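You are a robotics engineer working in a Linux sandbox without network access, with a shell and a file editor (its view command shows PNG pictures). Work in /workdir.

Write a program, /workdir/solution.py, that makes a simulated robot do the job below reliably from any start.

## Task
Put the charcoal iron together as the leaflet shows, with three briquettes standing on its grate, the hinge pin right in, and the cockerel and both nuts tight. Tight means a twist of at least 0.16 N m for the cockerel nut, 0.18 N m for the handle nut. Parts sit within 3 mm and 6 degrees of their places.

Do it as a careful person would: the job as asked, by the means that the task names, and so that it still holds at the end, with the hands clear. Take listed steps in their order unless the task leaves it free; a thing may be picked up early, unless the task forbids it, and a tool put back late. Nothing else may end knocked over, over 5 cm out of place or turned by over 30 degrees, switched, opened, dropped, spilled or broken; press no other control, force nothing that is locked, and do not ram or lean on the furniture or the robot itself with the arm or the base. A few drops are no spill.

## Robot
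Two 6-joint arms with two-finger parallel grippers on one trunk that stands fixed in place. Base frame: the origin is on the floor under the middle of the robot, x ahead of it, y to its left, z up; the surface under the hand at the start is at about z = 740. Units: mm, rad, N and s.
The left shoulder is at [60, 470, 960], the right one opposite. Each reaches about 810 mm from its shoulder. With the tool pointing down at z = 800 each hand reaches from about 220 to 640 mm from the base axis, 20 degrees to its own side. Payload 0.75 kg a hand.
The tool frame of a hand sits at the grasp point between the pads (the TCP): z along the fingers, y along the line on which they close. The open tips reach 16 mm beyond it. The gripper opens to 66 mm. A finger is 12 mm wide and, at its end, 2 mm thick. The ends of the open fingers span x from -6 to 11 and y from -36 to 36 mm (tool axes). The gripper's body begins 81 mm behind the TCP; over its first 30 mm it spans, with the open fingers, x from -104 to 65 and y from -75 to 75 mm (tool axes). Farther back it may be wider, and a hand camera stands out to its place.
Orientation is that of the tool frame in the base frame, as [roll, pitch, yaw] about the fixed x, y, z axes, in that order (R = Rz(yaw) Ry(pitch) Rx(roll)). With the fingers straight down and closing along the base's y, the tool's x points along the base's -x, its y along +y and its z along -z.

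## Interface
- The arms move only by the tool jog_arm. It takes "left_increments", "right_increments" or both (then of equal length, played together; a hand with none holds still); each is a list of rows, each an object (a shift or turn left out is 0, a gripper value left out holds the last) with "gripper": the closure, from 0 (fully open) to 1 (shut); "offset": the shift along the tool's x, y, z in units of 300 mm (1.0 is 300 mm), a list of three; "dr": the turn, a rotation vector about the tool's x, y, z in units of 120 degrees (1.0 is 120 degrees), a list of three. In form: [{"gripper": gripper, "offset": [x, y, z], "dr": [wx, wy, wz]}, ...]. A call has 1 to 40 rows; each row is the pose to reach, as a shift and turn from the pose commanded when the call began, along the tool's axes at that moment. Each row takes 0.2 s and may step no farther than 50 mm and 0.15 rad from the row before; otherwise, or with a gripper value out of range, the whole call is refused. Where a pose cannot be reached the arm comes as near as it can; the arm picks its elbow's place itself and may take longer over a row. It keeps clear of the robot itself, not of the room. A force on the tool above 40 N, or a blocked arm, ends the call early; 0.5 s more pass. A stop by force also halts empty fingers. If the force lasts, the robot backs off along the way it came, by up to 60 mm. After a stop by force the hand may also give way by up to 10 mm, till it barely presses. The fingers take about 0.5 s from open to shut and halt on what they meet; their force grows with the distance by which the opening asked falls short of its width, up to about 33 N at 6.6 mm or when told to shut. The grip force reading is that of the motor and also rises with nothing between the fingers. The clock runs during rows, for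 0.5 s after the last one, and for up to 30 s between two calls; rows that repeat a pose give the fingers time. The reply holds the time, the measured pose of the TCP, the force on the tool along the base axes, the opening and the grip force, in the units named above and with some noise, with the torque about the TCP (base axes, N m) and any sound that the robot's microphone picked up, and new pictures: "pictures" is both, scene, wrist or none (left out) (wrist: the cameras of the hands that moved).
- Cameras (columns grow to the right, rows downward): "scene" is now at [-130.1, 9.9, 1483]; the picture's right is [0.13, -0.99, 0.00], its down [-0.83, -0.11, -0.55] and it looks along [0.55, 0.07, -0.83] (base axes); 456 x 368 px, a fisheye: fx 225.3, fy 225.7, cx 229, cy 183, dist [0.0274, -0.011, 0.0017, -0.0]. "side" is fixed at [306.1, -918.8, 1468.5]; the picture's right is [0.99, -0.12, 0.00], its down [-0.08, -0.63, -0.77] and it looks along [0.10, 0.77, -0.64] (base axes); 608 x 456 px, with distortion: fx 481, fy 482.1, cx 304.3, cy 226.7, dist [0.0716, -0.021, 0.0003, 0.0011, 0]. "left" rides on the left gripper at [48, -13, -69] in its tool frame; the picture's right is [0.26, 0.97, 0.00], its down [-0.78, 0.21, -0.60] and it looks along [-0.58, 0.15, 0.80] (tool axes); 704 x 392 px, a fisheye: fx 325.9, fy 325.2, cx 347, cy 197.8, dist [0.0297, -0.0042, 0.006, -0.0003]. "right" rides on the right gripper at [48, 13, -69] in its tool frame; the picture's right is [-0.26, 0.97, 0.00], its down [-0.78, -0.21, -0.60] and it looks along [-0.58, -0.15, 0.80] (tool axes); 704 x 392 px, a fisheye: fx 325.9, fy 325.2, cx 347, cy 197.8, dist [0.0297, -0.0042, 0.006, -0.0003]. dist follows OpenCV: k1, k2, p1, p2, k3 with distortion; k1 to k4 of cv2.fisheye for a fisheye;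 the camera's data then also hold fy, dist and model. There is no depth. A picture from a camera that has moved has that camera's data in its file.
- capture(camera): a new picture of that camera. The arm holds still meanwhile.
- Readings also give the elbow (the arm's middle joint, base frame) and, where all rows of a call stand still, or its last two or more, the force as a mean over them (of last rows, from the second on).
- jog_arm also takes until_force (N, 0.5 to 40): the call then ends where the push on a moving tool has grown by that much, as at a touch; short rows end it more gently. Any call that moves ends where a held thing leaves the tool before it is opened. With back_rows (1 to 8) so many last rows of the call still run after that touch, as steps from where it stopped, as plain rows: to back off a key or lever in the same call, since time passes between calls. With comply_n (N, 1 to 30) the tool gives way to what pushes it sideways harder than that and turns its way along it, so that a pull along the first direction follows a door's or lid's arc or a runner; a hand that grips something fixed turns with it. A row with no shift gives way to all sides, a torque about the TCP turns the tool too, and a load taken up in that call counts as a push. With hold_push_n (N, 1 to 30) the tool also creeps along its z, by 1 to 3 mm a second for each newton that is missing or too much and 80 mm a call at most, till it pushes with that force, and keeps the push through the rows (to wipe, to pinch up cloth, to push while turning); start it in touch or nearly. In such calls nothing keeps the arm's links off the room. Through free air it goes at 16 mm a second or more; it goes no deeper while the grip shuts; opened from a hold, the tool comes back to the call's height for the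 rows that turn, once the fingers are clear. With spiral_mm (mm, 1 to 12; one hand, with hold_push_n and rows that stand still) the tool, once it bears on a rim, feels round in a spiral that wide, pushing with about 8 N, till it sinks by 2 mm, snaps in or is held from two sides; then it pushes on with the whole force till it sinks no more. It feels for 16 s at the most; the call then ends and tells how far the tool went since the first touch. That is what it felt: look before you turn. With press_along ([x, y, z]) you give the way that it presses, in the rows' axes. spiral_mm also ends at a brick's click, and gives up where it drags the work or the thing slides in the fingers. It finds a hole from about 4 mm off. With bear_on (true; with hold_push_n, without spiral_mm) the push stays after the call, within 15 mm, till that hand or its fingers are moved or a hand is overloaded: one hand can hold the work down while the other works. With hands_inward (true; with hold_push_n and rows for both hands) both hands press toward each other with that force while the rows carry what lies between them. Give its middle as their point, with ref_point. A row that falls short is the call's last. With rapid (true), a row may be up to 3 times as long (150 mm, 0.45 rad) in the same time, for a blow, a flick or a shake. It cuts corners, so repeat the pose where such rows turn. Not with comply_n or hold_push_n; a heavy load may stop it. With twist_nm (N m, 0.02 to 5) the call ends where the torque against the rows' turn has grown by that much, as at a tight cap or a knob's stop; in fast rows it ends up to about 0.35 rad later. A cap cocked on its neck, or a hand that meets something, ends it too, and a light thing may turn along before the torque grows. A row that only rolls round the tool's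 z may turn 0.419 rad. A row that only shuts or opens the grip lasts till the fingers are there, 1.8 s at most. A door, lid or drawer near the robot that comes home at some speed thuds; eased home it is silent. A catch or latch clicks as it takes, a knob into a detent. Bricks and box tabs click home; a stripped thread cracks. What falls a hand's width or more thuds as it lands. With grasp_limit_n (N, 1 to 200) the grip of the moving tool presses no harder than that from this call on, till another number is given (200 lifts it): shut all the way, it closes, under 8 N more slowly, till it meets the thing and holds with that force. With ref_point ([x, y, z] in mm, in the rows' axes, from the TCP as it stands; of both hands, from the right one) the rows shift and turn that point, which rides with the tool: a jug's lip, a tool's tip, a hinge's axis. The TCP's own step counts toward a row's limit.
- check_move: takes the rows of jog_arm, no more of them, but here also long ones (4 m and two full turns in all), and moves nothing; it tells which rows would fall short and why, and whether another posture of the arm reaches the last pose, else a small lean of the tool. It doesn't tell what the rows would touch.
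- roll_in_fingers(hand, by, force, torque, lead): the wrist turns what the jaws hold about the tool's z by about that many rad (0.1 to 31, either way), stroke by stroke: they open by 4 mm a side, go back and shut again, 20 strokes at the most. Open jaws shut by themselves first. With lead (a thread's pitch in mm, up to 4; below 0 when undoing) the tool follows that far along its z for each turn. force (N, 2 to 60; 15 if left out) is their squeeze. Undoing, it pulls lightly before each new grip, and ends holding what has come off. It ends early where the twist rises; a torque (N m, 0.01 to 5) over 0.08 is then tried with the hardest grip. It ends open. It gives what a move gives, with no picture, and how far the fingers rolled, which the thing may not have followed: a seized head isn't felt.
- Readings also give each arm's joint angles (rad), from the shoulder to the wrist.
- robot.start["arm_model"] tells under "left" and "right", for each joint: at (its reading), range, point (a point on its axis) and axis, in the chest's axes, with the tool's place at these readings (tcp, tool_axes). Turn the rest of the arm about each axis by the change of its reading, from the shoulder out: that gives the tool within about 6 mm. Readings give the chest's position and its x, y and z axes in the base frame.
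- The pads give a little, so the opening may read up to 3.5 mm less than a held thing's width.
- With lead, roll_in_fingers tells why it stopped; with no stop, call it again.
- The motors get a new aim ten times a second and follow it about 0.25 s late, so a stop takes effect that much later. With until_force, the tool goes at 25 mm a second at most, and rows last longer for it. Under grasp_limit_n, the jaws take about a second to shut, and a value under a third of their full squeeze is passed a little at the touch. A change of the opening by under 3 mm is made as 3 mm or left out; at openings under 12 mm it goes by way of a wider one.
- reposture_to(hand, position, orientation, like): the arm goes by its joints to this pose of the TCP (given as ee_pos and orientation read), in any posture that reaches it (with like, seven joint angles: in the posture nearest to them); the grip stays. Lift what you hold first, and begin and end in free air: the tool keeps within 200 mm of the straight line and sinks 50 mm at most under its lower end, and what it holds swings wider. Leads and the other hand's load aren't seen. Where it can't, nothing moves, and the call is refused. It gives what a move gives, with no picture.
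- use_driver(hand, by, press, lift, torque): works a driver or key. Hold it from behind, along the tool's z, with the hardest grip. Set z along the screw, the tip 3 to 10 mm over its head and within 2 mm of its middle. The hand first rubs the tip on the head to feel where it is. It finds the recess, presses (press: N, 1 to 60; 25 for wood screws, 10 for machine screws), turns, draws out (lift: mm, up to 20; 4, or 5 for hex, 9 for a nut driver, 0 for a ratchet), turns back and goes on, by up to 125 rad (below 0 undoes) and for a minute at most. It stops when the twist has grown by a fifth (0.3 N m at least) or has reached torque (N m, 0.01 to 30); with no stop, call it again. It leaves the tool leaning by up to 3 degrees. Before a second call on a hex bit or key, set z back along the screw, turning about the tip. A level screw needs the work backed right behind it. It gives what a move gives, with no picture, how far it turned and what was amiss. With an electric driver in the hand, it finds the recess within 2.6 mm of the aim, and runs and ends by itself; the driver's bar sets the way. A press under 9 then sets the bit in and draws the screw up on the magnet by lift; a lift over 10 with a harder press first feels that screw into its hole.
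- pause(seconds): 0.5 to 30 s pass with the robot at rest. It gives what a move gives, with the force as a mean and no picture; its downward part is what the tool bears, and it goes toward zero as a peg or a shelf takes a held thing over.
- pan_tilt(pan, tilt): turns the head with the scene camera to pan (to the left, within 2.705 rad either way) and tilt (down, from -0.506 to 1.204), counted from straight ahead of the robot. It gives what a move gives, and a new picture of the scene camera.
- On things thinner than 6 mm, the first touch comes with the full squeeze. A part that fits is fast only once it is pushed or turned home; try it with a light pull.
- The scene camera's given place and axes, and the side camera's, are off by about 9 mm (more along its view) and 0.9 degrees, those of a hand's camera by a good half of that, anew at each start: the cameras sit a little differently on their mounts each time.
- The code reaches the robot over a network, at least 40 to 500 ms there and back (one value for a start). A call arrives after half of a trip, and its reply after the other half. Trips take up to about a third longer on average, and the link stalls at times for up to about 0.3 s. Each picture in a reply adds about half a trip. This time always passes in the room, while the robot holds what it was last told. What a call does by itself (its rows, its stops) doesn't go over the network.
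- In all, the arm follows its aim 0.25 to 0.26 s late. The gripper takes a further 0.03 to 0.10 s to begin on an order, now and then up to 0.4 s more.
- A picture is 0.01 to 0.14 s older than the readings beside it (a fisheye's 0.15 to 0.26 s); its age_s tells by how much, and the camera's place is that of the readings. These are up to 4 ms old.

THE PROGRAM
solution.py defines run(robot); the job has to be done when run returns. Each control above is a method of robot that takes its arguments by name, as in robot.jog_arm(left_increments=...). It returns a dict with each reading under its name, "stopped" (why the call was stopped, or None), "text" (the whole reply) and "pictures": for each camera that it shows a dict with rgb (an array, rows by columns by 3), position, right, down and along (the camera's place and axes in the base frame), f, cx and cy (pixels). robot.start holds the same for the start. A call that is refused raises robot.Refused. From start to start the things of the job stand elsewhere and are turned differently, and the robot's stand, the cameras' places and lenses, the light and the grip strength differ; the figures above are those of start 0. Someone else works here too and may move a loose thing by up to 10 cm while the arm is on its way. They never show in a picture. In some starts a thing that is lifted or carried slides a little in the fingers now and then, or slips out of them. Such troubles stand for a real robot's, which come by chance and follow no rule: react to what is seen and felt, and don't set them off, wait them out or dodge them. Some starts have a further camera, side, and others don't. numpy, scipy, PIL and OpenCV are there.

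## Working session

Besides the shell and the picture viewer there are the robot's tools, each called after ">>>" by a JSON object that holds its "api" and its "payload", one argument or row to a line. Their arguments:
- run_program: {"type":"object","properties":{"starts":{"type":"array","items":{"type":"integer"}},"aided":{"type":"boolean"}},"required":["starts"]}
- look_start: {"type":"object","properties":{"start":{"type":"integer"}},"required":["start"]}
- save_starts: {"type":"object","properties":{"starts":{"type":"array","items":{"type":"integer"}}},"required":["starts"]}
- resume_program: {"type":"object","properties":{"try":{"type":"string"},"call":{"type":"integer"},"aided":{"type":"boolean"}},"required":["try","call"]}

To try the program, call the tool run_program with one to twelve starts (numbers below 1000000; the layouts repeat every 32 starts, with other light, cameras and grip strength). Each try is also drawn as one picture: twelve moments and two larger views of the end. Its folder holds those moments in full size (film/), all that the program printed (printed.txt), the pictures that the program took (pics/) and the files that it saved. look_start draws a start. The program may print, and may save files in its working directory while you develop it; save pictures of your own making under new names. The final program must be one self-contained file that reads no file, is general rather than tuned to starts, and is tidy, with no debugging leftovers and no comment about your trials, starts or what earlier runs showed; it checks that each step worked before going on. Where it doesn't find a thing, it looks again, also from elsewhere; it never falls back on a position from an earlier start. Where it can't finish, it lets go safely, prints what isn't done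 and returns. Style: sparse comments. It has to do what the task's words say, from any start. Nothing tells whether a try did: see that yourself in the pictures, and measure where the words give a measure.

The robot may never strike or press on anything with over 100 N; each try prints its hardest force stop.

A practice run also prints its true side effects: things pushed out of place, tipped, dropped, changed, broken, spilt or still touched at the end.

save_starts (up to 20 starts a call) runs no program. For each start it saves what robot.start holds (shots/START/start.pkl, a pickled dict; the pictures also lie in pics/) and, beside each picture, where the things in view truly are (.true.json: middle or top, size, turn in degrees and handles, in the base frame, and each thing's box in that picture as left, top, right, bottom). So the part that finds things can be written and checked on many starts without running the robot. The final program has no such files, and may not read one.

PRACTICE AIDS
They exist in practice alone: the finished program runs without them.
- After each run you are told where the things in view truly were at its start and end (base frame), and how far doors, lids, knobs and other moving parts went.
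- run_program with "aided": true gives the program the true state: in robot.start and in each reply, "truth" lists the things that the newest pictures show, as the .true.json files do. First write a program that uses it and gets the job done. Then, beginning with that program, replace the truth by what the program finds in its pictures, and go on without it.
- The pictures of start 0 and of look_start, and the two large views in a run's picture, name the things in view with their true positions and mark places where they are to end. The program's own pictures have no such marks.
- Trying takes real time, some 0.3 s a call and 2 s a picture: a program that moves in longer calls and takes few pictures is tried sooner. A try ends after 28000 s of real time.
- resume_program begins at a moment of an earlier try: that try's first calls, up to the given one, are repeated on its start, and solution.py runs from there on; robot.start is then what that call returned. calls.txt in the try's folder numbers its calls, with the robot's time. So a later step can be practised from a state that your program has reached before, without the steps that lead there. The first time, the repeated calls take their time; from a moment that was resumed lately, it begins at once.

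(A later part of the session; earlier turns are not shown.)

```bash
cd /workdir && cat src/f_world.py src/g_kinds.py
```

```text
# What is known of the things on the table

CELL = 3.0
GRID = np.stack(np.meshgrid(np.arange(201, 840, CELL), np.arange(-780, 780, CELL), TABLE), -1)[:, :, 0]


def cell_of(P):
    return (P[..., :2] - GRID[0, 0, :2]) / CELL


class Kind:
    """A sort of part: how it looks, how it can lie, which turns leave it the same, and how it can be held."""

    def __init__(self, name, shape, tone, rests, count=1, same=(), grips=(), squeeze=40, weight=0.0):
        self.name, self.shape, self.tone, self.count = name, shape, tone, count
        self.squeeze, self.weight = squeeze, weight
        self.middle = frame(shape.centre)
        self.same = np.array([self.middle @ S @ inv(self.middle) for S in same] or [np.eye(4)])
        self.grips = [g for group in grips for g in group]
        self.rests = []
        coloured = shape.edges[shape.tone == tone, :2].reshape(-1, 3)
        for R, period in rests:
            T = frame(R=R[:3, :3]) @ frame(-(coloured.min(0) + coloured.max(0)) / 2)
            self.rests.append((shift(z=R[2, 3] - carry(T, shape.corners)[:, 2].min()) @ T, period))


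class Thing:
    """A part at a pose in the frame of its parent, which is an arm, another thing or, as None, the robot."""

    def __init__(self, kind, local, slot):
        self.kind, self.shape, self.local, self.slot = kind, kind.shape, local, slot
        self.parent, self.grip, self.pads, self.misses, self.fumbles = None, None, None, 0, 0

    @property
    def pose(self):
        return self.local if self.parent is None else self.parent.pose @ self.local

    @property
    def centre(self):
        return carry(self.pose, self.shape.centre)

    @property
    def root(self):
        return self.parent.root if isinstance(self.parent, Thing) else self

    def doubt(self, mm, degrees):
        """A covariance in the thing's frame, given about its centre in the robot's axes or, if held, about the pads."""
        A = adjoint(inv(self.local) @ PAD if isinstance(self.parent, Arm) else inv(self.pose) @ frame(self.centre))
        return A @ spread(mm, degrees) @ A.T


class World:
    def __init__(self, robot):
        self.arms = Arm(robot, "left", 0), Arm(robot, "right", 12)
        self.things, self.screens, self.tints = [], [], {}
        self.inland = np.full(GRID.shape[:2], 255, np.uint8)
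        self.bounds = np.array([(0, -570, TABLE + 150), (690, 570, 2000)])
        self.P = np.zeros((24 + 6 * 24,) * 2)
        for arm in self.arms:
            self.P[arm.slot, arm.slot] = np.diag((np.array([1, 1, 1, 3, 3, 3]) * DEG) ** 2)
            self.P[arm.mount_slot, arm.mount_slot] = spread((3, 3, 5.5), 0.3)

    def all(self, kind):
        return [t for t in self.things if t.kind is kind]

    def add(self, kind, pose, mm, degrees):
        taken = {t.slot.start for t in self.things}
        first = next(i for i in range(24, len(self.P), 6) if i not in taken)
        thing = Thing(kind, pose, slice(first, first + 6))
        self.things.append(thing)
        self.put(thing, None, pose, mm, degrees)
        return thing

    def put(self, thing, parent, local, mm, degrees):
        thing.parent, thing.local = parent, local
        self.P[thing.slot] = self.P[:, thing.slot] = 0
        self.loosen(thing, mm, degrees)

    def loosen(self, thing, mm, degrees):
        self.P[thing.slot, thing.slot] += thing.doubt(mm, degrees)

    def unsettle(self, thing, mm, degrees):
        """Allows for a thing having slid between the pads, or on the table."""
        if isinstance(thing.parent, Arm):
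            self.loosen(thing, mm * np.array([1, 0.05, 1]), degrees * np.array([0.1, 1, 0.1 * (thing.kind is not COVER)]))
        else:
            self.loosen(thing.root, mm * np.array([1, 1, 0.1]), degrees * np.array([0.05, 0.05, 1]))

    def jacobian(self, item, read=None):
        J = np.zeros((6, len(self.P)))
        if isinstance(item, Arm):
            J[:, item.slot] = item.jacobian((item.read if read is None else read) + item.offsets)
        elif item is not None:
            J = adjoint(inv(item.local)) @ self.jacobian(item.parent)
            J[:, item.slot] += np.eye(6)
        return J

    def correct(self, J, error, noise):
        gain = np.linalg.solve(J @ self.P @ J.T + noise, J @ self.P).T
        x = gain @ error
        self.P = self.P - gain @ (J @ self.P)
        self.P = (self.P + self.P.T) / 2
        for arm in self.arms:
            arm.offsets, arm.mount = arm.offsets + x[arm.slot], arm.mount @ twist(x[arm.mount_slot])
        for thing in self.things:
            thing.local = thing.local @ twist(x[thing.slot])

    def remember(self):
        return self.P.copy(), [(a, a.offsets, a.mount) for a in self.arms], [(t, t.local) for t in self.things]

    def restore(self, memory):
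        self.P, self.things = memory[0].copy(), [t for t, _ in memory[2]]
        for arm, offsets, mount in memory[1]:
            arm.offsets, arm.mount = offsets, mount
        for thing, local in memory[2]:
            thing.local = local

    # Seeing

    def camera(self, view):
        return forward(view.arm.side, view.read + view.arm.offsets) @ view.arm.mount

    def open_view(self, arm):
        """Prepares the newest picture of a hand, in which its own fingers tell where the camera sits."""
        view = View(arm.reply["pictures"][arm.name], self.tints.get(arm.name))
        self.tints[arm.name] = view.tint
        view.arm, view.read, view.seen = arm, arm.read, {}
        view.fingers = finger_shape(round(max(arm.gap, 0), 1))
        if arm.held is None and arm.gap > 60:
            J = np.zeros((6, len(self.P)))
            J[:, arm.mount_slot] = -adjoint(arm.mount)
            fit = view.seek(view.fingers, inv(arm.mount), J @ self.P @ J.T + spread(0.3, 0.05), pitch=8)
            if fit.score > 0.4 and fit.doubt < 25:
                self.correct(J, fit.error, fit.noise + spread(0.2, 0.3))
        view.whole = copy.copy(view)
        view.free = view.free * ~view.covered([(view.fingers, inv(arm.mount))], 0.9)
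        return view

    def match(self, view, thing, mm=0.8, degrees=0.8, use=True):
        """Fits a thing in a picture, and learns from the fit if it is a good one."""
        back = inv(self.camera(view))
        T = back @ thing.pose
        others = [(t.shape, t.pose) for t in self.things if t is not thing] + self.screens
        others = [(s, back @ U) for s, U in others if overlap(s, back @ U, thing.shape, T)]
        lens = view
        if thing.parent is view.arm:
            lens, others = view.whole, others + [(view.fingers, inv(view.arm.mount))]
        J = adjoint(inv(view.arm.mount)) @ self.jacobian(view.arm, view.read)
        J[:, view.arm.mount_slot] += np.eye(6)
        J = self.jacobian(thing) - adjoint(inv(T)) @ J
        S = J @ self.P @ J.T
        fit = lens.seek(thing.shape, T, S + thing.doubt(mm, degrees), others)
        loose = np.sqrt(np.trace(S[:3, :3])) > 12
        enough = fit.share > 0.15 + 0.3 * loose or (fit.count > 200 and not loose)
        fit.good = fit.score > 0.33 + 0.1 * loose and enough and fit.count > 25 and fit.doubt < 20
        if fit.good and use:
            def surprise():
                return fit.error @ np.linalg.solve(J @ self.P @ J.T + noise, fit.error)

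            sight = thing.shape.centre - inv(T)[:3, 3]
            noise = fit.noise + thing.doubt(0.15 + 0.0005 * norm(sight), 0.1 + 6 / thing.shape.radius)
            noise[:3, :3] += np.outer(sight, sight) * (0.001 + 0.14 / thing.shape.radius) ** 2
            noise += (thing.parent is view.arm) * thing.doubt((0.2, 0.4, 0.2), (0.6, 0.2, 0.6))
            noise *= max(0.6 / fit.score, 1) ** 2
            if surprise() > 25 and (thing.root is thing or thing.kind is COVER):
                self.unsettle(thing, 2 * mm, 2 * degrees)
            self.correct(J, fit.error, noise * max(surprise() / 15, 1) ** 2)
            view.seen[thing] = fit
        return fit

    def ground(self, kind, xy):
        """The height of what a thing at xy lies on, and whether it surely lies flat there."""
        for board in self.all(BOARD) if kind.shape.radius < 80 else ():
            beyond = (abs(carry(inv(board.pose), np.r_[xy, TABLE])[:2]) - [80, 125]).max()
            if beyond < kind.shape.radius:
                return TABLE + 8 * (beyond < 0), False
        return TABLE, kind not in (PIN, SHIELD, COCKEREL)

    def mask_known(self, views):
        for view in views:
            back = inv(self.camera(view))
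            known = [(t.shape, back @ t.pose) for t in self.things if t.kind is not BOARD]
            view.unexplained = view.free * ~view.covered(known + [(PLATFORM, back)], 3)

    def plan_of(self, views, tone, height):
        """A map of the table: how well the pictures agree on a colour that no known thing explains."""
        like, weight = np.zeros(GRID.shape[:2]), np.full(GRID.shape[:2], 0.02)
        for view in views:
            Q = carry(inv(self.camera(view)), GRID + height * Z)
            uv = view.project(Q)
            w = view.shows(uv) * pick(view.unexplained, uv) * (300 / norm(Q, axis=2)) ** 3
            like += w * pick(view.like[tone], uv)
            weight += w
        return np.uint8(255 * like / weight)

    def map_room(self, views):
        """Finds the table's top and the leaflet that stands on it."""
        self.mask_known(views)
        bare, middle, options = self.plan_of(views, BARE, 0), shift(450), []
        for yaw in np.arange(-8, 8.1, 0.5):
            T = middle @ turn(Z, yaw) @ inv(middle)
            turned = np.pad(pick(bare, cell_of(carry(T, GRID))), ((1, 1), (0, 0)))
            along, across = np.gradient(turned[130:390, :60].mean(0)), np.gradient(turned[:, 40:170].mean(1))[1:-1]
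            across *= abs(GRID[:, 0, 1]) > 480
            edges = GRID[0, along.argmax(), 0], GRID[across[:260].argmax(), 0, 1], GRID[260 + across[260:].argmin(), 0, 1]
            options.append((2 * along.max() + np.ptp(across), edges, T))
        _, (front, right, left), T = max(options, key=lambda option: option[0])
        x, y, _ = carry(inv(T), GRID).transpose(2, 0, 1)
        self.inland = np.uint8(np.clip(np.min([x - front, y - right, left - y], 0), 0, 255))
        self.bounds = np.array([(0, right - 20, TABLE), (900, left + 20, 2000)])
        if left > shoulder(-1)[1] + 160:
            self.arms[0].low = LOW
        paper = self.plan_of(views, STEEL, 2)
        x, y, yaw = mesh(np.arange(500, 820, 5), np.arange(-350, 351, 10), np.arange(-40, 41, 2))
        feet = shift(x, y, TABLE) @ turn(Z, yaw)
        along = np.outer(np.linspace(-195, 195, 14), Y)
        ends = np.outer([-222, 222] * 2, Y) + np.outer([10, 10, 25, 25], X)
        front, behind, beside = (pick(paper, cell_of(carry(feet, P))).mean(1) for P in (along - 6 * X, along + 6 * X, ends))
        score = behind - front - 0.2 * beside
        if score.max() > 0.25:
            self.add(LEAFLET, feet[score.argmax()], 0, 0)

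    def clues(self, views, tone, size):
        """Places on the table, likeliest first, where something of this colour is not yet accounted for."""
        height = 25 if tone == IRON else 13
        like = np.float32(self.plan_of(views, tone, height)) / 255
        like = np.where(self.inland > 9, like, cv2.blur(like * (self.inland > 9), (5, 5)))
        like = cv2.GaussianBlur(like, (0, 0), size / 4 / CELL) - cv2.GaussianBlur(like, (0, 0), size / CELL)
        if tone == STEEL:
            like += np.max([self.plan_of(views, BORE, z + board) for z in (SHORT, LONG) for board in (0, 8)], 0) / 255 \
                * (self.inland > 3)
        peaks = np.argwhere((like >= cv2.dilate(like, np.ones((int(size / CELL) | 1,) * 2))) & (like > 0.12))
        return [GRID[i] + height * Z for i in sorted(map(tuple, peaks), key=lambda i: -like[i])]

    def guesses(self, kinds, point, views):
        """Poses of these kinds near a point that suit the picture with the best look at it, best first."""
        def clearness(view):
            Q = carry(inv(self.camera(view)), point + np.c_[circle(0.7 * size, 12), np.zeros(12)])
            return view.shows(view.project(Q)).mean() ** 2 / norm(Q[0]) ** 2

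        size = max(kind.shape.radius for kind in kinds)
        found = []
        for view in sorted(views, key=clearness, reverse=True)[:2]:
            camera = self.camera(view)
            back = inv(camera)
            unsure = np.sqrt(np.trace(self.P[view.arm.slot, view.arm.slot]))
            for kind in kinds:
                radius = kind.shape.radius
                reach = view.f[0] * ((0.5 * radius + 6) / norm(point - camera[:3, 3]) + min(unsure, 0.06))
                best = []
                for rest, period in kind.rests:
                    for yaw in np.arange(0, period, 10 if radius > 50 else 15):
                        T = shift(*point[:2], self.ground(kind, point[:2])[0]) @ turn(Z, yaw) @ rest
                        best += [(*hit, T) for hit in view.scan(kind.shape, back @ T, reach, keep=1)]
                for score, U, T in sorted(best, key=lambda b: -b[0])[:3]:
                    centre = carry(T, kind.shape.centre)
                    ray = camera[:3, :3] @ carry(U, kind.shape.centre)
                    moved = camera[:3, 3] + ray * (centre[2] - camera[2, 3]) / ray[2] - centre
                    found.append((score, kind, frame(moved) @ T, view))
        return sorted([f for f in found if f[0] > 0.3], key=lambda f: -f[0])

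    def try_guess(self, kind, pose, first, views):
        """Adds a thing on trial and rates how well all the pictures bear it out."""
        flat = self.ground(kind, carry(pose, kind.shape.centre)[:2])[1]
        thing = self.add(kind, pose, (1, 1, 0.3 if flat else 3), (0.2, 0.2, 7) if flat else (6, 6, 8))
        camera = self.jacobian(first.arm, first.read)
        self.loosen(thing, (4 + np.sqrt(np.trace((camera @ self.P @ camera.T)[:3, :3]))) * np.array([1, 1, 0]), 0)
        fits = [self.match(first, thing)]
        thing.rating = 0.0
        if fits[0].good:
            rest = sorted(views, key=lambda v: (v.arm is not first.arm, norm(self.camera(v)[:3, 3] - thing.centre)))
            fits += [self.match(v, thing) for v in rest if v is not first]
            weights = np.array([f.count * f.share for f in fits])
            thing.rating = weights @ [f.score for f in fits] / (weights.sum() + 0.35 * kind.shape.radius)
            thing.rating *= all(t.shape.depth(carry(inv(t.pose), [thing.centre]))[0] > 0 for t in self.things if t is not thing)
        return thing

    def discover(self, kinds, views, patience=1):
        """Looks in the pictures for those of these kinds that are still missing."""
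        def missing():
            return [kind for kind in kinds if len(self.all(kind)) < kind.count]

        def taken(point):
            return any(t.shape.depth(carry(inv(t.pose), [point - 12 * Z]))[0] < 6 for t in self.things if t.kind.tone == tone)

        if not missing():
            return
        self.mask_known(views)
        tone, size = kinds[0].tone, min(np.ptp(kind.shape.corners, axis=0)[:2].min() for kind in missing())
        likely = []
        for point in self.clues(views, tone, size)[:patience * (4 + 3 * len(kinds))]:
            if not missing() or taken(point):
                continue
            before, trials = self.remember(), []
            for _, kind, pose, view in self.guesses(missing(), point, views)[:6]:
                trials.append((self.try_guess(kind, pose, view, views).rating, kind, pose, view, point))
                self.restore(before)
            best = max(trials, key=lambda trial: trial[0], default=[0])
            if DEBUG and trials: print('   ', point, best[1].name, round(best[0], 2))
            if best[0] > 0.6:
                self.try_guess(*best[1:4], views)
            elif best[0] > 0.42:
                likely.append(best)
        for _, kind, pose, view, point in sorted(likely, key=lambda trial: -trial[0]):
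            before = self.remember()
            if kind in missing() and not taken(point) and self.try_guess(kind, pose, view, views).rating < 0.4:
                self.restore(before)


def overlap(a, A, b, B):
    """Whether shape a at A can hide some of shape b at B from the origin."""
    p, q = carry(A, a.centre), carry(B, b.centre)
    wide = np.arcsin(min(a.radius / norm(p), 1)) + np.arcsin(min(b.radius / norm(q), 1))
    return norm(p) - a.radius < norm(q) + b.radius and (angle(p, q) * DEG < wide or norm(p) < a.radius)


# How the parts lie and how they are held

class Grip:
    """The tool's pose T in a part's frame. Only a final grip suits the assembly; the others serve to move the part."""

    def __init__(self, T, width, final=True, cost=0.0, pads=PAD):
        self.T, self.width, self.final, self.cost, self.pads = T, width, final, cost, pads
        self.opening, self.release = min(round(width) + 10, OPEN), round(width) + 5


def pinch(point, width, pitches, depths=(10,), across=0, final=None, flips=(0, 180), axial=False, cost=0.0):
    """Grips that close along a part's y axis, turned by across, and are pitched about that line.

    The point lies so deep in the fingers, whose tips are at 16. The pitches in final suit the assembly.
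    """
    pads = [shift(0 if axial else 3.4, 0, depth) for depth in depths]
    return [Grip(frame(point) @ turn(Z, across) @ turn(Y, pitch) @ DOWN @ turn(Z, flip) @ inv(P), width,
                 final is None or pitch in final, cost + 0.15 * (P[2, 3] - depths[0]), P)
            for pitch in pitches for flip in flips for P in pads]


def spins(step, over=False):
    return [turn(X, flip) @ turn(Z, yaw) for flip in (0, 180)[:1 + over] for yaw in range(0, 360, step)]


def wall_grips():
    leans = range(-45, 46, 15)
    grips = [pinch((WALL / 2, 0, RIM - 9), WALL, leans, (7,), 90)]
    for s in BOTH:
        grips.append(pinch((-12, s * 38, 87), 7.5, leans, (7,), cost=0.2))
        for x in (31.5, 73.5, 115.5, 149):
            slope = heading(np.array([2, half_width(x + 1) - half_width(x - 1)]))
            grips.append(pinch((x, s * (half_width(x) - WALL / 2), RIM - 9), WALL, leans, (7,), s * slope))
    return grips


def sleeve_kind(name, length):
    return Kind(name, sleeve_shape(length), STEEL, [(UPRIGHT, 1), (turn(X, 90), 180)], 2, spins(15, True),
                [pinch((0, 0, length - 9), 16.2, (0, 15, 30, 45), final=(0, 15)),
                 pinch((0, 0, length - 9), 16.2, (45, 60, 90), (13,), final=())])


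UPRIGHT = np.eye(4)
LEANS = (0, -15, 15, -30, 30, -42, 42)
BODY = Kind("body", body_shape(), IRON, [(UPRIGHT, 360)], grips=wall_grips())
COVER = Kind("lid", lid_shape(), IRON, [(UPRIGHT, 360)], grips=[pinch((72.5, 0, 12), 17.8, [0], [12], flips=[180])], weight=0.6)
LUMP = Grip(shift(z=RIM) @ COVER.grips[0].T, COVER.grips[0].width, pads=COVER.grips[0].pads)
GRATE = Kind("grate", grate_shape(), IRON, [(UPRIGHT, 360)], grips=[
    pinch((77.5, 0, 46), 51.9, LEANS, (6,), 90), pinch((101.7, 0, 46), 25.2, LEANS, (6,), final=(), cost=1.5)], weight=0.35)
BRIQUETTE = Kind("briquette", briquette_shape(), IRON, [(UPRIGHT, 60), (turn(X, 90), 180)], 3, spins(60, True), [
    pinch((0, 0, 36), 32.9, (0, 15, 30, 45), (8,)), pinch((0, 0, 30), 38, (45, 90), (7,), 90, final=(), cost=1)], 15)
SHUTTER = Kind("shutter", shutter_shape(), BRASS, [(UPRIGHT, 360)], grips=[
    pinch((40, 0, 8.7), 17.6, (25, 35, 45), (12.8,)), pinch((40, 0, 8.7), 17.6, (0, -20, -40), (12.8,), final=()),
    pinch((40, 0, 9.3), 11.3, (0, -25, 25, -45, 45), (12.8,), 90, final=(), cost=0.5),
    pinch((40, 0, 9.3), 20.4, (-46, -38, 38, 46), (12.8,), 45, final=(), cost=2),
    pinch((40, 0, 9.3), 20.4, (-46, -38, 38, 46), (12.8,), -45, final=(), cost=2),
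    pinch((23, 0, 1.3), 41.6, (0,), (15.2,), final=(), cost=2)])
PIN = Kind("hinge pin", pin_shape(), BRASS, [(turn(Y, 90), 360)], 1, spins(15), [
    pinch((0, 0, 4.5), 16, [90], (10.5, 12), flips=[180]), pinch((0, 0, 7), 16, (105, 120), (10.5, 12), flips=[180]),
    pinch((0, 0, 7.5), 16, (60, 90, 120), (10.5, 12), final=())])
COCKEREL = Kind("cockerel", cockerel_shape(), BRASS, [(UPRIGHT, 360), (turn(X, 100), 360), (turn(X, -100), 360)], grips=[
    pinch((0, 0, 33), 7, (0,), (12,), axial=True), pinch((0, 0, 30), 7, (-25, 25), final=()),
    pinch((1.3, 0, 33), 35.5, (-130, -100, -75, -60, -52, 52, 60, 75, 100, 130), (12, 14), 90, final=()),
    pinch((0, 0, 4), 25, (-125, -100, -75, 75, 100, 125), (11,), 90, final=(), cost=2)])
SHORT_SLEEVE, LONG_SLEEVE = sleeve_kind("short sleeve", SHORT), sleeve_kind("long sleeve", LONG)
SHIELD = Kind("shield", shield_shape(), BRASS, [(shift(z=18), 180), (UPRIGHT, 180)], 1, spins(180, True), [
    pinch((0, 0, 1), 54, (0, 15, 30, 40), (11,)), pinch((0, 0, 1), 54, (0,), (15.3,), cost=0.6),
    *(pinch((x, 0, 1), 54, (0, -15, 15, -28, 28, -40, 40), (12,), cost=-x / 12) for x in (-12, -24))])
HANDLE = Kind("handle", handle_shape(), RED, [(UPRIGHT, 180)], 1, spins(180, True), [
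    pinch((0, 0, 11.5), 23.2, (0, 15, 30, 42), (8, 10), final=(0, 15, 30)),
    pinch((-58, 0, 11.5), 23, (0, 25, -25, -40, -50), (8,), final=(), cost=1)])
NUT = Kind("nut", nut_shape(), BRASS, [(UPRIGHT, 1)], 2, spins(15), [
    pinch((0, 0, 10), 25.9, (0,), (8.5,), flips=(0,), axial=True), pinch((0, 0, 10), 25.9, (15, 30, 42), final=())])
BOARD = Kind("board", board_shape(), WOOD, [(UPRIGHT, 360)])
STAND = Kind("stand", stand_shape(), WOOD, [(UPRIGHT, 180)])
LEAFLET = Kind("leaflet", leaflet_shape(), BARE, [])
FAMILIES = [[BODY, COVER, GRATE], [BOARD], [SHIELD], [BRIQUETTE], [HANDLE], [PIN, COCKEREL, SHUTTER, NUT],
            [SHORT_SLEEVE, LONG_SLEEVE]]
FIXED = (BOARD, STAND, LEAFLET)
DEBUG = False


class Step:
    """A step of the leaflet.

    The part begins to mate at entry mm from its seat along way_out, with its point tip, and is let go at drop mm.
    Each row of swerve is such a distance, a shift along the iron and a tilt about the tip. After each stride the hand
    checks that the part has followed.
    """

    def __init__(self, kind, seat, entry, way_out=Z, drop=0.0, tip=(0, 0, 0), swerve=((0, 0, 0),), stride=10):
        self.kind, self.seat, self.entry, self.way_out, self.drop, self.tip = kind, seat, entry, way_out, drop, frame(tip)
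        self.swerve, self.stride = np.transpose(swerve), stride
        self.way = np.array([self.pose(out) for out in np.linspace(drop, entry + 25, int(entry / 20) + 3)])

    @property
    def number(self):
        return STEPS.index(self)

    def pose(self, out):
        ahead, tilt = (np.interp(out, self.swerve[0], row) for row in self.swerve[1:])
        return frame(out * self.way_out + ahead * X) @ self.seat @ self.tip @ turn(Y, tilt) @ inv(self.tip)


def on_studs(kind, height, xs=STUDS, drop=0.0):
    return [Step(kind, shift(x, 0, RIM + height), STUD_TOP - height, drop=drop, stride=18 if len(xs) == 1 else 30) for x in xs]


STEPS = [Step(SHUTTER, shift(-0.4, 0, 16.5) @ turn(Y, -90), 30,
              swerve=[(5, 0, 0), (15, 1, 0), (25, 2.2, -3), (33, 2.2, -3), (42, -3, -3), (55, -9, -3)]),
         Step(GRATE, shift(5, 0, FLOOR), RIM - FLOOR - 5.9, tip=(80, 0, 6)),
         *(Step(BRIQUETTE, shift(5 + x, 0, FLOOR + 9.5) @ turn(Z, 30), 48, stride=20) for x in BAYS[::-1]),
         Step(COVER, shift(0.4, 0, RIM), 20.5, tip=(72, 0, 0), stride=3,
              swerve=[(1, 0, 0), (7, -1, -2.5), (12, -1.2, -2.5), (15.5, 2.5, -2.5)]),
         Step(PIN, shift(HINGE_X, -LUG - 16, HINGE_Z) @ turn(X, -90), 88, -Y, tip=(0, 0, 100)),
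         Step(COCKEREL, shift(FRONT_STUD, 0, RIM + LID), FRONT_TOP - RIM - LID),
         *on_studs(SHORT_SLEEVE, LID, drop=6), *on_studs(SHIELD, LID + SHORT, [np.mean(STUDS)], 10),
         *on_studs(LONG_SLEEVE, LID + SHORT + 2), *on_studs(HANDLE, LID + SHORT + 2 + LONG, [np.mean(STUDS)]),
         *on_studs(NUT, LID + SHORT + 2 + LONG + 23)]
COVER_STEP, SHIELD_STEP = map([step.kind for step in STEPS].index, (COVER, SHIELD))
ELBOW_ROOM = np.array([(-50, -170, 0), (30, -170, 0), (240, -50, 0), (240, 50, 0), (120, 80, 0), (-50, 70, 0)])
WIDE_BERTH = np.c_[mirrored([-130, 130, 330], [160, 170, 110]), np.zeros(6)]
STROKES = {COCKEREL: (180, 28, 25), NUT: (296, 0, 34)}  # degrees a stroke; the hand's lift and opening to turn back
WIND = 148  # the wrist's roll at the end of a stroke
TWIST = 0.24  # N m
```

```bash
cd /workdir && cat ed.py && cat dry.py && cat devtail.py && cat mk.sh && cat src/d_view.py
```

```text
def sub(f,a,b,n=1):
    f=f if '.' in f else [x for x in __import__('glob').glob('/workdir/src/*.py') if x.split('/')[-1][0]==f][0]
    s=open(f).read();assert s.count(a)>=1,(f,a);open(f,'w').write(s.replace(a,b) if n==0 else s.replace(a,b,n))
def cut(f,a,b,new):
    f=f if '.' in f else [x for x in __import__('glob').glob('/workdir/src/*.py') if x.split('/')[-1][0]==f][0]
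    s=open(f).read();i=s.index(a);j=s.index(b,i+1) if b else len(s);open(f,'w').write(s[:i]+new+s[j:])
# dry run of the planning with perfect sensing: python3 dry.py layouts [seed]
exec(open('/workdir/lib.py').read())
rng=np.random.default_rng(int(sys.argv[2]) if len(sys.argv)>2 else 0)
def elbow(side,T):
    a=inverse(side,T)[0]/DEG;return carry(frame(shoulder(side))@turn(Z,side*a[0])@turn(Y,a[1]),[59.55,0,300])
class Fake:
    class Refused(Exception): pass
    def __init__(s,start): s.start=start;s.T={h:rpose(start,h) for h in('left','right')};s.gap={'left':66,'right':66};s.t=0;s.n=0;s.pics=0
    def reply(s):
        r=dict(stopped=None,text='',pictures={},time=s.t);s.n+=1
        for h,T in s.T.items(): r.update({h+'_ee_pos':T[:3,3],h+'_orientation':Rotation.from_matrix(T[:3,:3]).as_euler('xyz'),h+'_finger_gap':s.gap[h],h+'_wrist_force':[0,0,0],h+'_elbow':elbow(1 if h=='right' else -1,T),h+'_ft_torque':[0,0,0]})
        return r
    def jog_arm(s,pictures='none',**k):
        h='left' if 'left_increments' in k else 'right';rows=k[h+'_increments'];assert len(rows)<=40
        M=twist(np.array([np.r_[np.array(r.get('offset',[0,0,0]))*300,np.array(r.get('dr',[0,0,0]))*120*DEG] for r in rows]))
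        d=untwist(inv(np.concatenate([[np.eye(4)],M[:-1]]))@M)
        roll=abs(d[:,:5]).max()<1e-6
        if norm(d[:,:3],axis=1).max()>50 or norm(d[:,3:],axis=1).max()>(.419 if roll else .15): raise s.Refused('row too long')
        T=s.T[h]@M;sl=inverse(1 if h=='right' else -1,T)[1]
        if sl.min()<-.03 and s.n>3: print('   LIMIT',h,sl.min().round(2),STEPS[len(w.fitted)].kind.name)
        s.T[h]=T[-1];s.t+=.2*len(rows)+.8;s.pics+=pictures!='none'
        if 'gripper' in rows[-1]: s.gap[h]=66*(1-rows[-1]['gripper'])
        return s.reply()
    def reposture_to(s,hand,position,orientation,like):
        s.T[hand]=frame(position,Rotation.from_euler('xyz',orientation).as_matrix());return s.reply()
Arm.lags=lambda s,q:(0*np.asarray(q),0*np.asarray(q))
Arm.tune=lambda s:None
class Quit(Exception): pass
class Dry(Job):
    def recover(s):
        super().recover();s.nt=getattr(s,'nt',0)+1
        if s.nt>2: raise Quit
    def first_survey(s): s.come_in()
    def look(s,arm,*a,**k): return True
    def sight(s,fit,only=True): return 1
    def close(s,arm,kind,grip): arm.grip(0);arm.gap=arm.robot.gap[arm.name]=grip.width
    def bear(s,arm,aim,*a): s.glide(arm,aim,4);return 0
    def start_thread(s,fit): s.glide(fit.arm,fit.aim(4));s.screw(fit,2*WIND)
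    def tighten(s,fit): s.attach(fit);fit.tight=True;fit.arm.grip(30);s.rise(fit.arm,40)
    def gauge(s,*a): return 0
    def match(s,*a,**k): pass
    def snap(s,arm):
        v=copy.copy(VIEWS[arm.name]);v.arm=arm;return v
    def spot(s,view,t):
        if t.parent in s.arms: CNT['watch']+=1;T=view.arm.pose;WL.append((t.kind.name[:3],round(s.visible(view,T,t)),round(s.room(view.arm,T[None],OPEN)[0])))
        return True
    def lose(s,t): assert t.parent is None;LOG.append('lost')
    def rake(s,t):
        a=s.arms[1];super().rake(t);LOG.append('RAKE');i=unit((shoulder(1)-t.centre)*[1,1,0]);d=wrap(2*(heading(i)-heading(t.pose[:,0])))/2
        t.local=frame(t.centre+20*i)@turn(Z,np.sign(d)*min(abs(d),35))@frame(-t.centre)@t.local
    def drag(s,body,move):
        super().drag(body,move);body.local=body.local@frame(FOOTING)@shift(*rng.normal(0,4,2))@turn(Z,rng.normal(0,3))@frame(-FOOTING)
        if s.lidded() is None: pass
def TRACE(w,what,*a):
    if what=='plan': LOG.append(f"{a[0].kind.name[:5]}:"+(' '.join(f"{l.arm.name[0]}{angle((l.pose@l.grip.T)[:3,2],-Z):.0f}" for l in a[1]) if a[1] else 'NONE'))
    if what=='dragged': LOG.append('D%d,%d,%d'%(*carry(a[0].pose,FOOTING)[:2],heading(a[0].pose[:,0])));CNT['drag']+=1
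    if what=='bear': pass
_sd=Hands.set_down
def sd(s,thing,link): CNT['put '+thing.kind.name]+=1;_sd(s,thing,link)
Hands.set_down=sd
def build(st):
    start=pickle.load(open(f'/workdir/shots/{st}/start.pkl','rb'));w=Dry(Fake(start));w.gone=WL;WL.clear()
    for a in w.arms: VIEWS[a.name]=w.open_view(a)
    K={v:k for k in KINDS for n,v in TN.items() if k.name==n};K.update({'parts board':BOARD,'shield rest':STAND})
    tr={}
    for f in glob.glob(f'/workdir/shots/{st}/pics/*.true.json'):
        j=json.load(open(f));j=j if isinstance(j,list) else j.get('things',j)
    for x in TR[st]:
        k=K.get(x['name'])
        if k is None: continue
        c=np.array(x['centre']);yaw=x['yaw'];lying=x['tilt']>45
        if k is PIN:
            R=turn(Z,yaw+90)@turn(Y,90);w.add(BOARD,shift(*c[:2],TABLE)@turn(Z,yaw+90)@shift(-41,70),0,0)
        elif k is SHUTTER: R=turn(Z,yaw+180)
        elif k is COCKEREL: R=turn(Z,yaw+177)@turn(X,rng.choice([-1,1])*x['tilt'])
        elif lying: R=turn(Z,yaw)@turn(X,90)
        else: R=turn(Z,yaw+30*(k is BRIQUETTE))
        if k is SHIELD: w.add(STAND,shift(*c[:2],TABLE)@turn(Z,yaw),0,0)
        P=carry(R,k.shape.corners);mid=(P.min(0)+P.max(0))/2 if k is COCKEREL and lying else carry(R,k.shape.centre)
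        T=frame(np.r_[c[:2]-mid[:2],(x['foot_top_z'][0] if k is not COCKEREL else 740+8*(c[2]>755 and lying) if lying else x['foot_top_z'][0])-P[:,2].min()])@R
        w.add(k,T,0,0)
    for k in [k for f in FAMILIES for k in f]:
        while len(w.all(k))<k.count:
            free=[t for t in w.all(BOARD)];pass
            t=w.add(k,shift(500,-400,TABLE),0,0);sp=w.spots(t)[0];t.local=sp[rng.choice(np.flatnonzero((sp[:,1,3]<-400)&(sp[:,0,3]>450)))]
    P=np.concatenate([carry(t.pose,t.shape.corners) for t in w.things]);front=min(P[:,0].min()-10,290);left=min(max(P[:,1].max()+15,545,w.all(COVER)[0].centre[1]+300),755);w.arms[0].low=LOW if left>630 else STOOPED;right=min(left-1285,P[:,1].min()-15)
    x,y,_=GRID.transpose(2,0,1);w.inland=np.uint8(np.clip(np.min([x-front,y-right,left-y],0),0,255));w.bounds=np.array([(0,right-20,TABLE),(900,left+20,2000)])
    far=max(carry(t.pose,t.shape.corners)[:,0].max() for t in w.things if abs(t.centre[1])<230)
    w.add(LEAFLET,shift(max(far+25,690),0,TABLE),0,0)
    return w
_p=print
def print(*a,**k):
    if a[0]=='Trying again:': LOG.append('!!'+str(a[1]))
    else: _p(*a,**k)
VIEWS={};WL=[];FRONT={};PINYAW=SHYAW=0
if __name__=='__main__':
  for st in map(int,sys.argv[1].split(',')):
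    LOG=[];CNT=Counter();t0=time.time();w=build(st)
    r=w.arms[0].robot
    try: ok=w.work()
    except Quit: ok=False
    if not ok:
        w.setbacks=None
        for a in w.arms: a.robot=None
        w.pending=None;w.failures=Counter();dump(w,f'dw/{st}.pkl')
    print(st,'OK' if ok else f'FAIL at {len(w.fitted)}',f'sim{r.t:.0f} calls{r.n} cpu{time.time()-t0:.0f}',dict(CNT),w.gone or '',flush=True)
    if not ok or len(sys.argv)>3: print('   ',' | '.join(LOG))


# ---- dev only
import pickle,os,time,glob,json,traceback
cv2.setNumThreads(1)
np.set_printoptions(linewidth=200,suppress=True,precision=1)
class Recorder:
    def __init__(s,robot,n=0):
        s.robot=robot;s.start=robot.start;s.Refused=robot.Refused;s.n=n;s.log=[];s.keep('start',{},robot.start)
    def keep(s,name,kw,r):
        s.last=r;r=dict(r);r['pictures']={k:{a:b for a,b in p.items() if a!='rgb'} for k,p in r.get('pictures',{}).items()}
        s.log.append(dict(n=s.n,name=name,kw=kw,reply=r))
    def __getattr__(s,name):
        def f(**kw):
            s.n+=1;r=getattr(s.robot,name)(**kw);s.keep(name,kw,r);return r
        return f
    def save(s): pickle.dump(s.log,open('log.pkl','wb'))
KINDS=[k for f in FAMILIES for k in f]+[STAND,LEAFLET]
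GRIPID={id(g):(k.name,i) for k in KINDS for i,g in enumerate(k.grips)}
class Pk(pickle.Pickler):
    def persistent_id(s,o):
        if isinstance(o,Kind): return 'K',o.name
        if isinstance(o,Step): return 'T',STEPS.index(o)
        if isinstance(o,type) and issubclass(o,Exception): return 'N',''
        if isinstance(o,Shape): return next(('S',k.name) for k in KINDS if k.shape is o)
        if isinstance(o,(View,Recorder)): return 'N',''
        if isinstance(o,Grip) and id(o) in GRIPID: return 'G',GRIPID[id(o)]
        if isinstance(o,type) and o.__name__ in('Job','Arm','Thing','Grip','Fitting'): return 'C',o.__name__
class Unpk(pickle.Unpickler):
    def persistent_load(s,p):
        K={k.name:k for k in KINDS}
        return STEPS[p[1]] if p[0]=='T' else K[p[1]] if p[0]=='K' else K[p[1]].shape if p[0]=='S' else K[p[1][0]].grips[min(p[1][1],len(K[p[1][0]].grips)-1)] if p[0]=='G' else globals()[p[1]] if p[0]=='C' else None
def draw(w,v,z=1.,g=.7):
    im=cv2.resize((255*(v.rgb/255.)**g).astype(np.uint8)[...,::-1],None,fx=z,fy=z,interpolation=cv2.INTER_CUBIC);b=inv(w.camera(v))
    for t in w.things:
        if t.kind in FIXED or norm(carry(b,t.centre))>330: continue
        T=b@t.pose;e=(v.whole if t.parent is v.arm else v).edges_of(t.shape,T,[(o.shape,b@o.pose) for o in w.things if o is not t],pitch=5);uv=v.project(carry(T,e.P))
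        for (x,y),r in zip((uv+.5)*z-.5,e.rim): cv2.circle(im,(int(x*16),int(y*16)),10,((0,0,255) if r else (0,255,0)) if t in v.seen else (255,0,0),-1,16,4)
    return im[::-1,::-1].copy()
def fmt(a):
    if isinstance(a,Arm): return f"{a.name[0]} gap{a.gap:.1f} F{a.force.round()}"
    if isinstance(a,Thing): return a.kind.name+str(a.centre.round())
    if isinstance(a,Grip): return f"w{a.width}"
    if isinstance(a,(float,np.floating)): return f"{a:.1f}"
    return str(a)
def say(*a):
    print(f"{R.n} {R.last['time']:.0f}s",*[fmt(x) for x in a],file=LOG,flush=True)
def ckname(r): return f"{r['time']:.0f}_{r['left_ee_pos'][0]:.0f}_{r['right_ee_pos'][0]:.0f}"
class Stop(Exception): pass
def TRACE(w,what,*a):
    if what=='step':
        for arm in w.arms: arm.reply=dict(arm.reply,pictures={})
        w.call=R.n;w.sig=np.r_[R.last['time'],R.last['left_ee_pos'],R.last['right_ee_pos']]
        os.makedirs('ck',exist_ok=True);Pk(open(f'ck/{R.n}.pkl','wb')).dump(w);np.save(f'ck/{R.n}.npy',w.sig)
        say('== CK',len(w.fitted),f'cpu{time.process_time():.0f}')
        if len(w.fitted)>=STOP_AT: raise Stop
        if STOP_HELD and len(w.fitted)>=STOP_AT-1 and any(a.held and a.held.grip.final for a in w.arms): raise Stop
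    elif what=='look':
        v,wanted,seen=a;os.makedirs('dbg',exist_ok=True)
        cv2.imwrite(f'dbg/{R.n:04d}.jpg',draw(w,v,1.5),[cv2.IMWRITE_JPEG_QUALITY,88])
        ts=list(wanted)+[t for t in [v.arm.held] if t and t not in wanted]
        say('look',v.arm.name[0],*[f"{t.kind.name}:{v.seen[t].score:.2f}/{v.seen[t].share:.2f}{v.seen[t].error[:3]}{v.seen[t].error[3:]/DEG}" if t in v.seen else t.kind.name+':-' for t in ts])
    elif what=='watch':
        f=a[0];d=inv(f.base.pose@f.place(f.step.entry+6.5)@inv(f.same)@f.step.tip)@f.thing.pose@inv(f.same)@f.step.tip;d=untwist(d);say('watch',d[:3],d[3:]/DEG)
    elif what=='identify': say('identify missing',[k.name for k in w.missing()])
    elif what=='plan': say('plan',a[0],' '.join(f"{l.arm.name[0]}{angle((l.pose@l.grip.T)[:3,2],-Z):.0f}@{carry(l.pose,a[0].shape.centre)[:2].round()}" for l in a[1]) if a[1] else 'NONE')
    elif what=='drags':
        at=lambda T:f"{carry(T,FOOTING)[:2].round()}{heading(T[:,0]):.0f}"
        say('drags',at(a[0].pose),*[f"{d.arm.name[0]}{d.grip.T[:2,3].round()}n{len(d.path)}->{at(d.path[-1])}c{int(d.crowd).bit_count()}" for d in a[1]])
    elif what=='dragged':
        at=lambda T:f"{carry(T,FOOTING)[:2].round()}{heading(T[:,0]):.0f}"
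        say('dragged',at(a[0].pose),'hand',at(a[2]),'plan',at(a[1].path[-1]))
    elif what=='drag': say(what,a[0],a[0].miss(),untwist(inv(forward(a[0].side,a[0].goal))@a[0].pose)[3:]/DEG,a[0].reply['stopped'])
    elif what=='seated': say(what,a[0],a[1][:3],a[1][3:]/DEG,f'score{a[2].score:.2f} n{a[2].count:.0f} share{a[2].share:.2f}')
    else: say(what,*a)
_print=print
def print(*a,**k):
    if 'file' in k: return _print(*a,**k)
    _print(f"{R.n} {R.last['time']:.0f}s",*a);say('!!',*a)
def run(robot):
    global R,LOG
    LOG=open('trace.txt','w');R=Recorder(robot);job=None
    if robot.start['time']>5:
        r=robot.start;sig=np.r_[r['time'],r['left_ee_pos'],r['right_ee_pos']]
        fs=sorted(glob.glob('/workdir/runs/*/ck/*.npy'),key=os.path.getmtime)[::-1]
        f=min(fs,key=lambda f:norm((np.load(f)-sig)*([.02]+[1]*6)).round(1));_print('resume',f[14:],norm(np.load(f)-sig).round(1))
        job=Unpk(open(f[:-3]+'pkl','rb')).load();R.n=job.call;job.setbacks=Trouble,robot.Refused;job.screens=[];[(t.__dict__.setdefault('fumbles',0),t.__dict__.setdefault('pads',t.grip and inv(t.local)@t.grip.pads)) for t in job.things]
        for a in job.arms: a.robot=R;a.take(dict(r,pictures={}));a.drag=DRAG.copy() if '016_' in f else a.drag;a.sag=a.sag*('016_' not in f)
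    try:
        job=job or Job(R);done=job.work();job.retire();_print('FINISHED' if done else 'GAVE UP')
    except Stop: pass
    except Exception: say(traceback.format_exc());_print(traceback.format_exc()[-400:])
    finally: R.save();_print('fitted',len(job.fitted),'calls',R.n,'t',R.last['time'],'cpu',round(time.process_time()))
#!/bin/bash
cd /workdir; cat src/*.py devtail.py > solution.py; echo "STOP_AT,STOP_HELD=${1:-99},${2:-0}" >> solution.py; python3 -c "
exec(open('solution.py').read())" && echo built


# Pictures

def camera_pose(picture):
    axes = np.array([picture["right"], picture["down"], picture["along"]]).T
    return frame(picture["position"], Rotation.from_matrix(axes).as_matrix())


def soft(x):
    return 1 / (1 + np.exp(-np.clip(x, -30, 30)))


def pick(image, uv):
    """An image's values at any array of pixel positions."""
    flat = np.float32(uv).reshape(-1, 2)
    n = len(flat)
    flat = np.concatenate([flat, np.zeros((-n % 256 + 256, 2), np.float32)]).reshape(-1, 256, 2)
    out = cv2.remap(image, flat, None, cv2.INTER_LINEAR, borderMode=cv2.BORDER_REPLICATE)
    return out.reshape(-1, *image.shape[2:])[:n].reshape(uv.shape[:-1] + image.shape[2:]) / np.float32(255)


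def backdrop(image, mask, default):
    """The smooth level of an image where the mask is set, spread over the rest."""
    pair = cv2.resize(np.float32(np.dstack([image * mask, mask])), None, fx=0.125, fy=0.125, interpolation=cv2.INTER_AREA)
    pair = cv2.GaussianBlur(pair, (0, 0), 3) + 0.1 * cv2.GaussianBlur(pair, (0, 0), 10)
    return cv2.resize((pair[..., 0] + 0.002 * default) / (pair[..., 1] + 0.002), image.shape[::-1])


class View:
    """A fisheye picture, with maps of its edges and of how much each pixel looks like each material."""

    def __init__(self, picture, tint=None):
        self.f = np.array([picture["f"], picture["fy"]])
        self.c = np.array([picture["cx"], picture["cy"]])
        self.k = np.array(picture["dist"])
        self.rgb = picture["rgb"]
        self.size = np.array(self.rgb.shape[1::-1])
        pixels = np.dstack(np.indices(self.rgb.shape[:2])[::-1])
        self.free = np.uint8(255) * (norm((pixels - self.c) / self.f, axis=2) < 1.04)
        self.coarse = self.rays(pixels[1::4, 1::4] + 0.5).reshape(-1, 3)

        rgb = cv2.GaussianBlur(np.float32(self.rgb), (0, 0), 0.85) + 4
        self.slope = [np.int16(cv2.Sobel(rgb, cv2.CV_32F, *d, ksize=1) * 127.5) for d in ((1, 0), (0, 1))]
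        light = rgb.mean(2)
        u, v = np.log(rgb[..., 0] / rgb[..., 1]), np.log(rgb[..., 1] / rgb[..., 2])
        if tint is None:
            table = (light > 110) & (u > -0.03) & (u < 0.2) & (v > 0.13) & (v < 0.36)
            tint = (np.median(u[table]), np.median(v[table])) if table.sum() > 500 else (0.1, 0.22)
        self.tint = tint
        u, v = u - tint[0], v - tint[1]
        table = (light > 80) & (abs(u) < 0.06) & (abs(v + 0.02) < 0.08)
        light = light / (np.median(light[table]) if table.sum() > 500 else 180)
        table &= light > 0.7
        u, v = u - backdrop(u, table, 0), v - backdrop(v, table, 0)
        wood = soft((u - 0.11) / 0.025) * soft((0.2 - v + u) / 0.05) * soft((v - u + 0.16) / 0.04)
        light = light / backdrop(light, table | ((wood > 0.5) & (light > 0.6)), 1)
        lit = soft((light - 0.16) / 0.03)
        brass, red = soft((v - u - 0.2) / 0.05), soft((u - 0.38 - 0.3 * np.maximum(v - 0.3, 0)) / 0.05)
        self.light = np.uint8(255 * np.minimum(light, 1))
        self.like = np.uint8(255 * np.array([
            soft((0.66 - light) / 0.05) * soft((0.17 - v) / 0.04) * soft((0.2 - u) / 0.04) * soft((u + 0.2) / 0.03),
            np.maximum(soft((-0.07 - v) / 0.018), soft((0.72 - light) / 0.04) * (1 - brass) * (1 - red)),
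            brass * lit, red * lit, wood * soft((light - 0.33) / 0.05),
            soft((0.08 - abs(u)) / 0.015) * soft((0.09 - abs(v - 0.02)) / 0.015) * soft((light - 0.5) / 0.05),
            soft((0.62 - light / cv2.morphologyEx(light, cv2.MORPH_CLOSE, np.ones((9, 9)))) / 0.06)]))

    def project(self, P):
        r = np.hypot(P[..., 0], P[..., 1]) + 1e-9
        a = np.minimum(np.arctan2(r, P[..., 2]), 1.7)
        s, k = a * a, self.k
        bent = a * (1 + s * (k[0] + s * (k[1] + s * (k[2] + s * k[3]))))
        return self.c + self.f * P[..., :2] * (bent / r)[..., None]

    def rays(self, uv):
        m = (np.asarray(uv, float) - self.c) / self.f
        bent = norm(m, axis=-1) + 1e-9
        a, k = bent, self.k
        for _ in range(6):
            s = a * a
            a = bent / (1 + s * (k[0] + s * (k[1] + s * (k[2] + s * k[3]))))
        return np.concatenate([m * (np.sin(a) / bent)[..., None], np.cos(a)[..., None]], -1)

    def shows(self, uv, border=4):
        inside = ((uv > border) & (uv < self.size - 1 - border)).all(-1)
        return inside & (pick(self.free, uv) > 0.9)

    def edges_of(self, shape, T, others=(), pitch=4.0):
        """The visible edge points of a shape at T; T and the other things are in the camera's frame."""
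        e = shape.seen_edges(inv(T)[:3, 3], pitch / self.f[0])
        Q = carry(T, e.P)
        keep = self.shows(self.project(Q))
        for other, where in others:
            back = inv(where)
            keep[keep] = ~other.hides(back[:3, 3], carry(back, Q[keep]), 0.3, 0.985)
        e.share = np.full(len(keep), (keep & e.rim).sum() / (e.rim.sum() + 1e-9))
        return SimpleNamespace(**{k: v[keep] for k, v in vars(e).items()})

    def lay(self, e, T):
        """Pixels and outward normals of edge points, and how a shift of a point moves it along that normal."""
        Q = carry(T, e.P)
        uv = self.project(Q)
        J = np.stack([self.project(Q + 0.01 * a) - uv for a in (X, Y, Z)], -1) / 0.01 @ T[:3, :3]
        run = np.einsum("nij,nj->ni", J, np.cross(e.out, unit(Q) @ T[:3, :3]))
        n = unit(run[:, ::-1] * [1, -1])
        n *= np.sign(np.einsum("ni,nij,nj->n", n, J, e.out))[:, None]
        return uv, n, np.einsum("ni,nij->nj", n, J)

    def nearest_edges(self, e, uv, n, reach):
        """For each point, how far along its normal the likeliest edge lies, and how clear that edge is."""
        steps = np.arange(-np.ceil(reach) - 1, np.ceil(reach) + 1.1, 0.5)
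        line = uv[:, None] + n[:, None] * steps[:, None]
        band = line[:, :, None] + (n[:, ::-1] * [1, -1])[:, None, None] * np.array([-1.5, 0, 1.5])[:, None]
        gx, gy = (pick(s, band).mean(2) for s in self.slope)
        nx, ny = n[:, 0, None, None], n[:, 1, None, None]
        across = gx * nx + gy * ny
        g, askew = norm(across, axis=2), norm(gx * ny - gy * nx, axis=2)
        like = np.zeros((2, *g.shape))
        for tone in np.unique(e.tone):
            i = e.tone == tone
            like[:, i] = pick(self.like[tone], np.array([line[i] + n[i, None] * d for d in (-2.5, 2.5)]))
        inner = 0.08 + 0.92 * np.minimum(*like)
        outer = (0.1 + 0.9 * like[0]) * (1 - 0.6 * like[1])
        outer = np.where((e.tone == STEEL)[:, None], np.maximum(outer, 0.45), outer)
        clear = np.where(e.rim[:, None], outer, np.maximum(0.6 * inner, 0.25 * (e.tone == STEEL)[:, None]))
        clear = clear * g * g / (g * g + 8 + 50 * pick(self.light, line) + 3 * askew * askew) * (pick(self.free, line) > 0.9)
        clear[:, 1:-1] *= (g[:, 1:-1] >= g[:, :-2]) & (g[:, 1:-1] > g[:, 2:])
        best = 1 + np.argmax((clear * (g + 1) ** 0.3 * np.exp(-(steps / reach) ** 2))[:, 1:-1], axis=1)
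        i = np.arange(len(uv))
        a, b, c = g[i, best - 1], g[i, best], g[i, best + 1]
        return steps[best] + 0.25 * np.clip((a - c) / (a - 2 * b + c - 1e-6), -1, 1), clear[i, best]

    def covered(self, shapes, grow):
        """The pixels that shapes, posed in the camera's frame and grown by some mm, cover."""
        mask = np.zeros(len(self.coarse), bool)
        for shape, T in shapes:
            back = inv(T)
            mask |= shape.hides(back[:3, 3], carry(back, 2000 * self.coarse), grow)
        mask = np.float32(mask).reshape(self.size[1] // 4, -1)
        return cv2.resize(mask, tuple(self.size), interpolation=cv2.INTER_LINEAR) > 0.2

    def fit(self, shape, T, prior, cov, others, reaches, pitch):
        """Slides a shape from T onto the picture's edges; cov is the doubt of the prior, in the shape's frame."""
        stiff = np.linalg.inv(cov)
        for step, reach in enumerate(reaches):
            if step % 2 == 0:
                e = self.edges_of(shape, T, others, pitch)
                if e.rim.sum() < 4:
                    return SimpleNamespace(T=T, score=0.0, count=0.0, share=0.0, doubt=0.0)
            uv, n, G = self.lay(e, T)
            d, clear = self.nearest_edges(e, uv, n, reach)
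            J = np.c_[G, np.cross(e.P, G)]
            off, x = untwist(inv(prior) @ T), np.zeros(6)
            for _ in range(4):
                r = d - J @ x
                w = clear / (1 + (r / (0.45 * reach)) ** 2) ** 2 / (0.5 + 0.35 * reach) ** 2
                info = J.T @ (J * w[:, None])
                x = np.linalg.solve(info + stiff, J.T @ (w * d) - stiff @ off)
            T = T @ twist(x)
        off = untwist(inv(prior) @ T)
        hit = np.minimum(clear * 1.6, 1) * np.exp(-0.5 * (r / 0.9) ** 2)
        weight = np.where(e.rim, 1, 0.3)
        noise = np.linalg.inv(info + 1e-3 * stiff)
        return SimpleNamespace(T=T, score=hit @ weight / weight.sum(), count=weight.sum() * pitch, share=e.share[0],
                               doubt=off @ stiff @ off, error=noise @ (info + stiff) @ off, noise=noise)

    def seek(self, shape, T, cov, others=(), pitch=None):
        """The best fit of a shape that is expected at T, searched for as widely as its covariance asks."""
        size = shape.radius * self.f[0] / norm(carry(T, shape.centre))
        pitch = pitch or np.clip(size / 18, 2, 6)
        e = self.edges_of(shape, T, others, 2 * pitch)
        if e.rim.sum() < 3:
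            return SimpleNamespace(T=T, score=0.0, count=0.0, share=0.0, doubt=0.0)
        G = self.lay(e, T)[2]
        J = np.c_[G, np.cross(e.P, G)]
        reach = 2.5 * np.sqrt(np.percentile((J @ cov * J).sum(1), 80))
        starts = [T]
        if reach > max(6, min(size / 5, 12)):
            starts += [U for _, U in self.scan(shape, T, min(reach, 90), 2)]
        first = np.clip(reach, 3, np.clip(size / 5, 4, 16))
        reaches = np.geomspace(first, 1.6, 4 if first < 5 else 6 if first < 9 else 10)
        fits = [self.fit(shape, U, T, cov, others, reaches, pitch) for U in starts]
        return max(fits, key=lambda f: f.score * f.count / (f.count + size) - 0.004 * f.doubt)

    def scan(self, shape, T, reach, keep):
        """The best places of a shape's outline within reach (pixels) of T, as (score, pose)."""
        size = shape.radius * self.f[0] / norm(carry(T, shape.centre))
        e = shape.seen_edges(inv(T)[:3, 3], np.clip(size / 10, 2.5, 30) / self.f[0])
        if e.rim.sum() < 8:
            return []
        uv, n, _ = self.lay(e, T)
        gap = np.clip(size / 14, 2, 5)
        steps = np.arange(-(reach // gap), reach // gap + 1) * gap
        moves = np.stack(np.meshgrid(steps, steps), -1)
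        score = np.zeros(moves.shape[:2])
        for tone in np.unique(e.tone[e.rim]):
            i = e.rim & (e.tone == tone)
            at = moves[:, :, None] + uv[i]
            within, beyond = (pick(self.like[tone], at + n[i] * d * gap) for d in (-1, 1))
            score += np.where(self.shows(at, 0), within * (1 - 0.75 * beyond), 0.3).sum(2)
        score /= e.rim.sum()
        peaks = np.argwhere(score >= cv2.dilate(score, np.ones((5, 5))))
        peaks = sorted(peaks, key=lambda p: -score[tuple(p)])[:keep]
        middle = uv.mean(0)
        found = []
        for p in peaks:
            a, b = self.rays(middle), self.rays(middle + moves[tuple(p)])
            found.append((score[tuple(p)], turn(unit(np.cross(a, b)), angle(a, b)) @ T))
        return found
```

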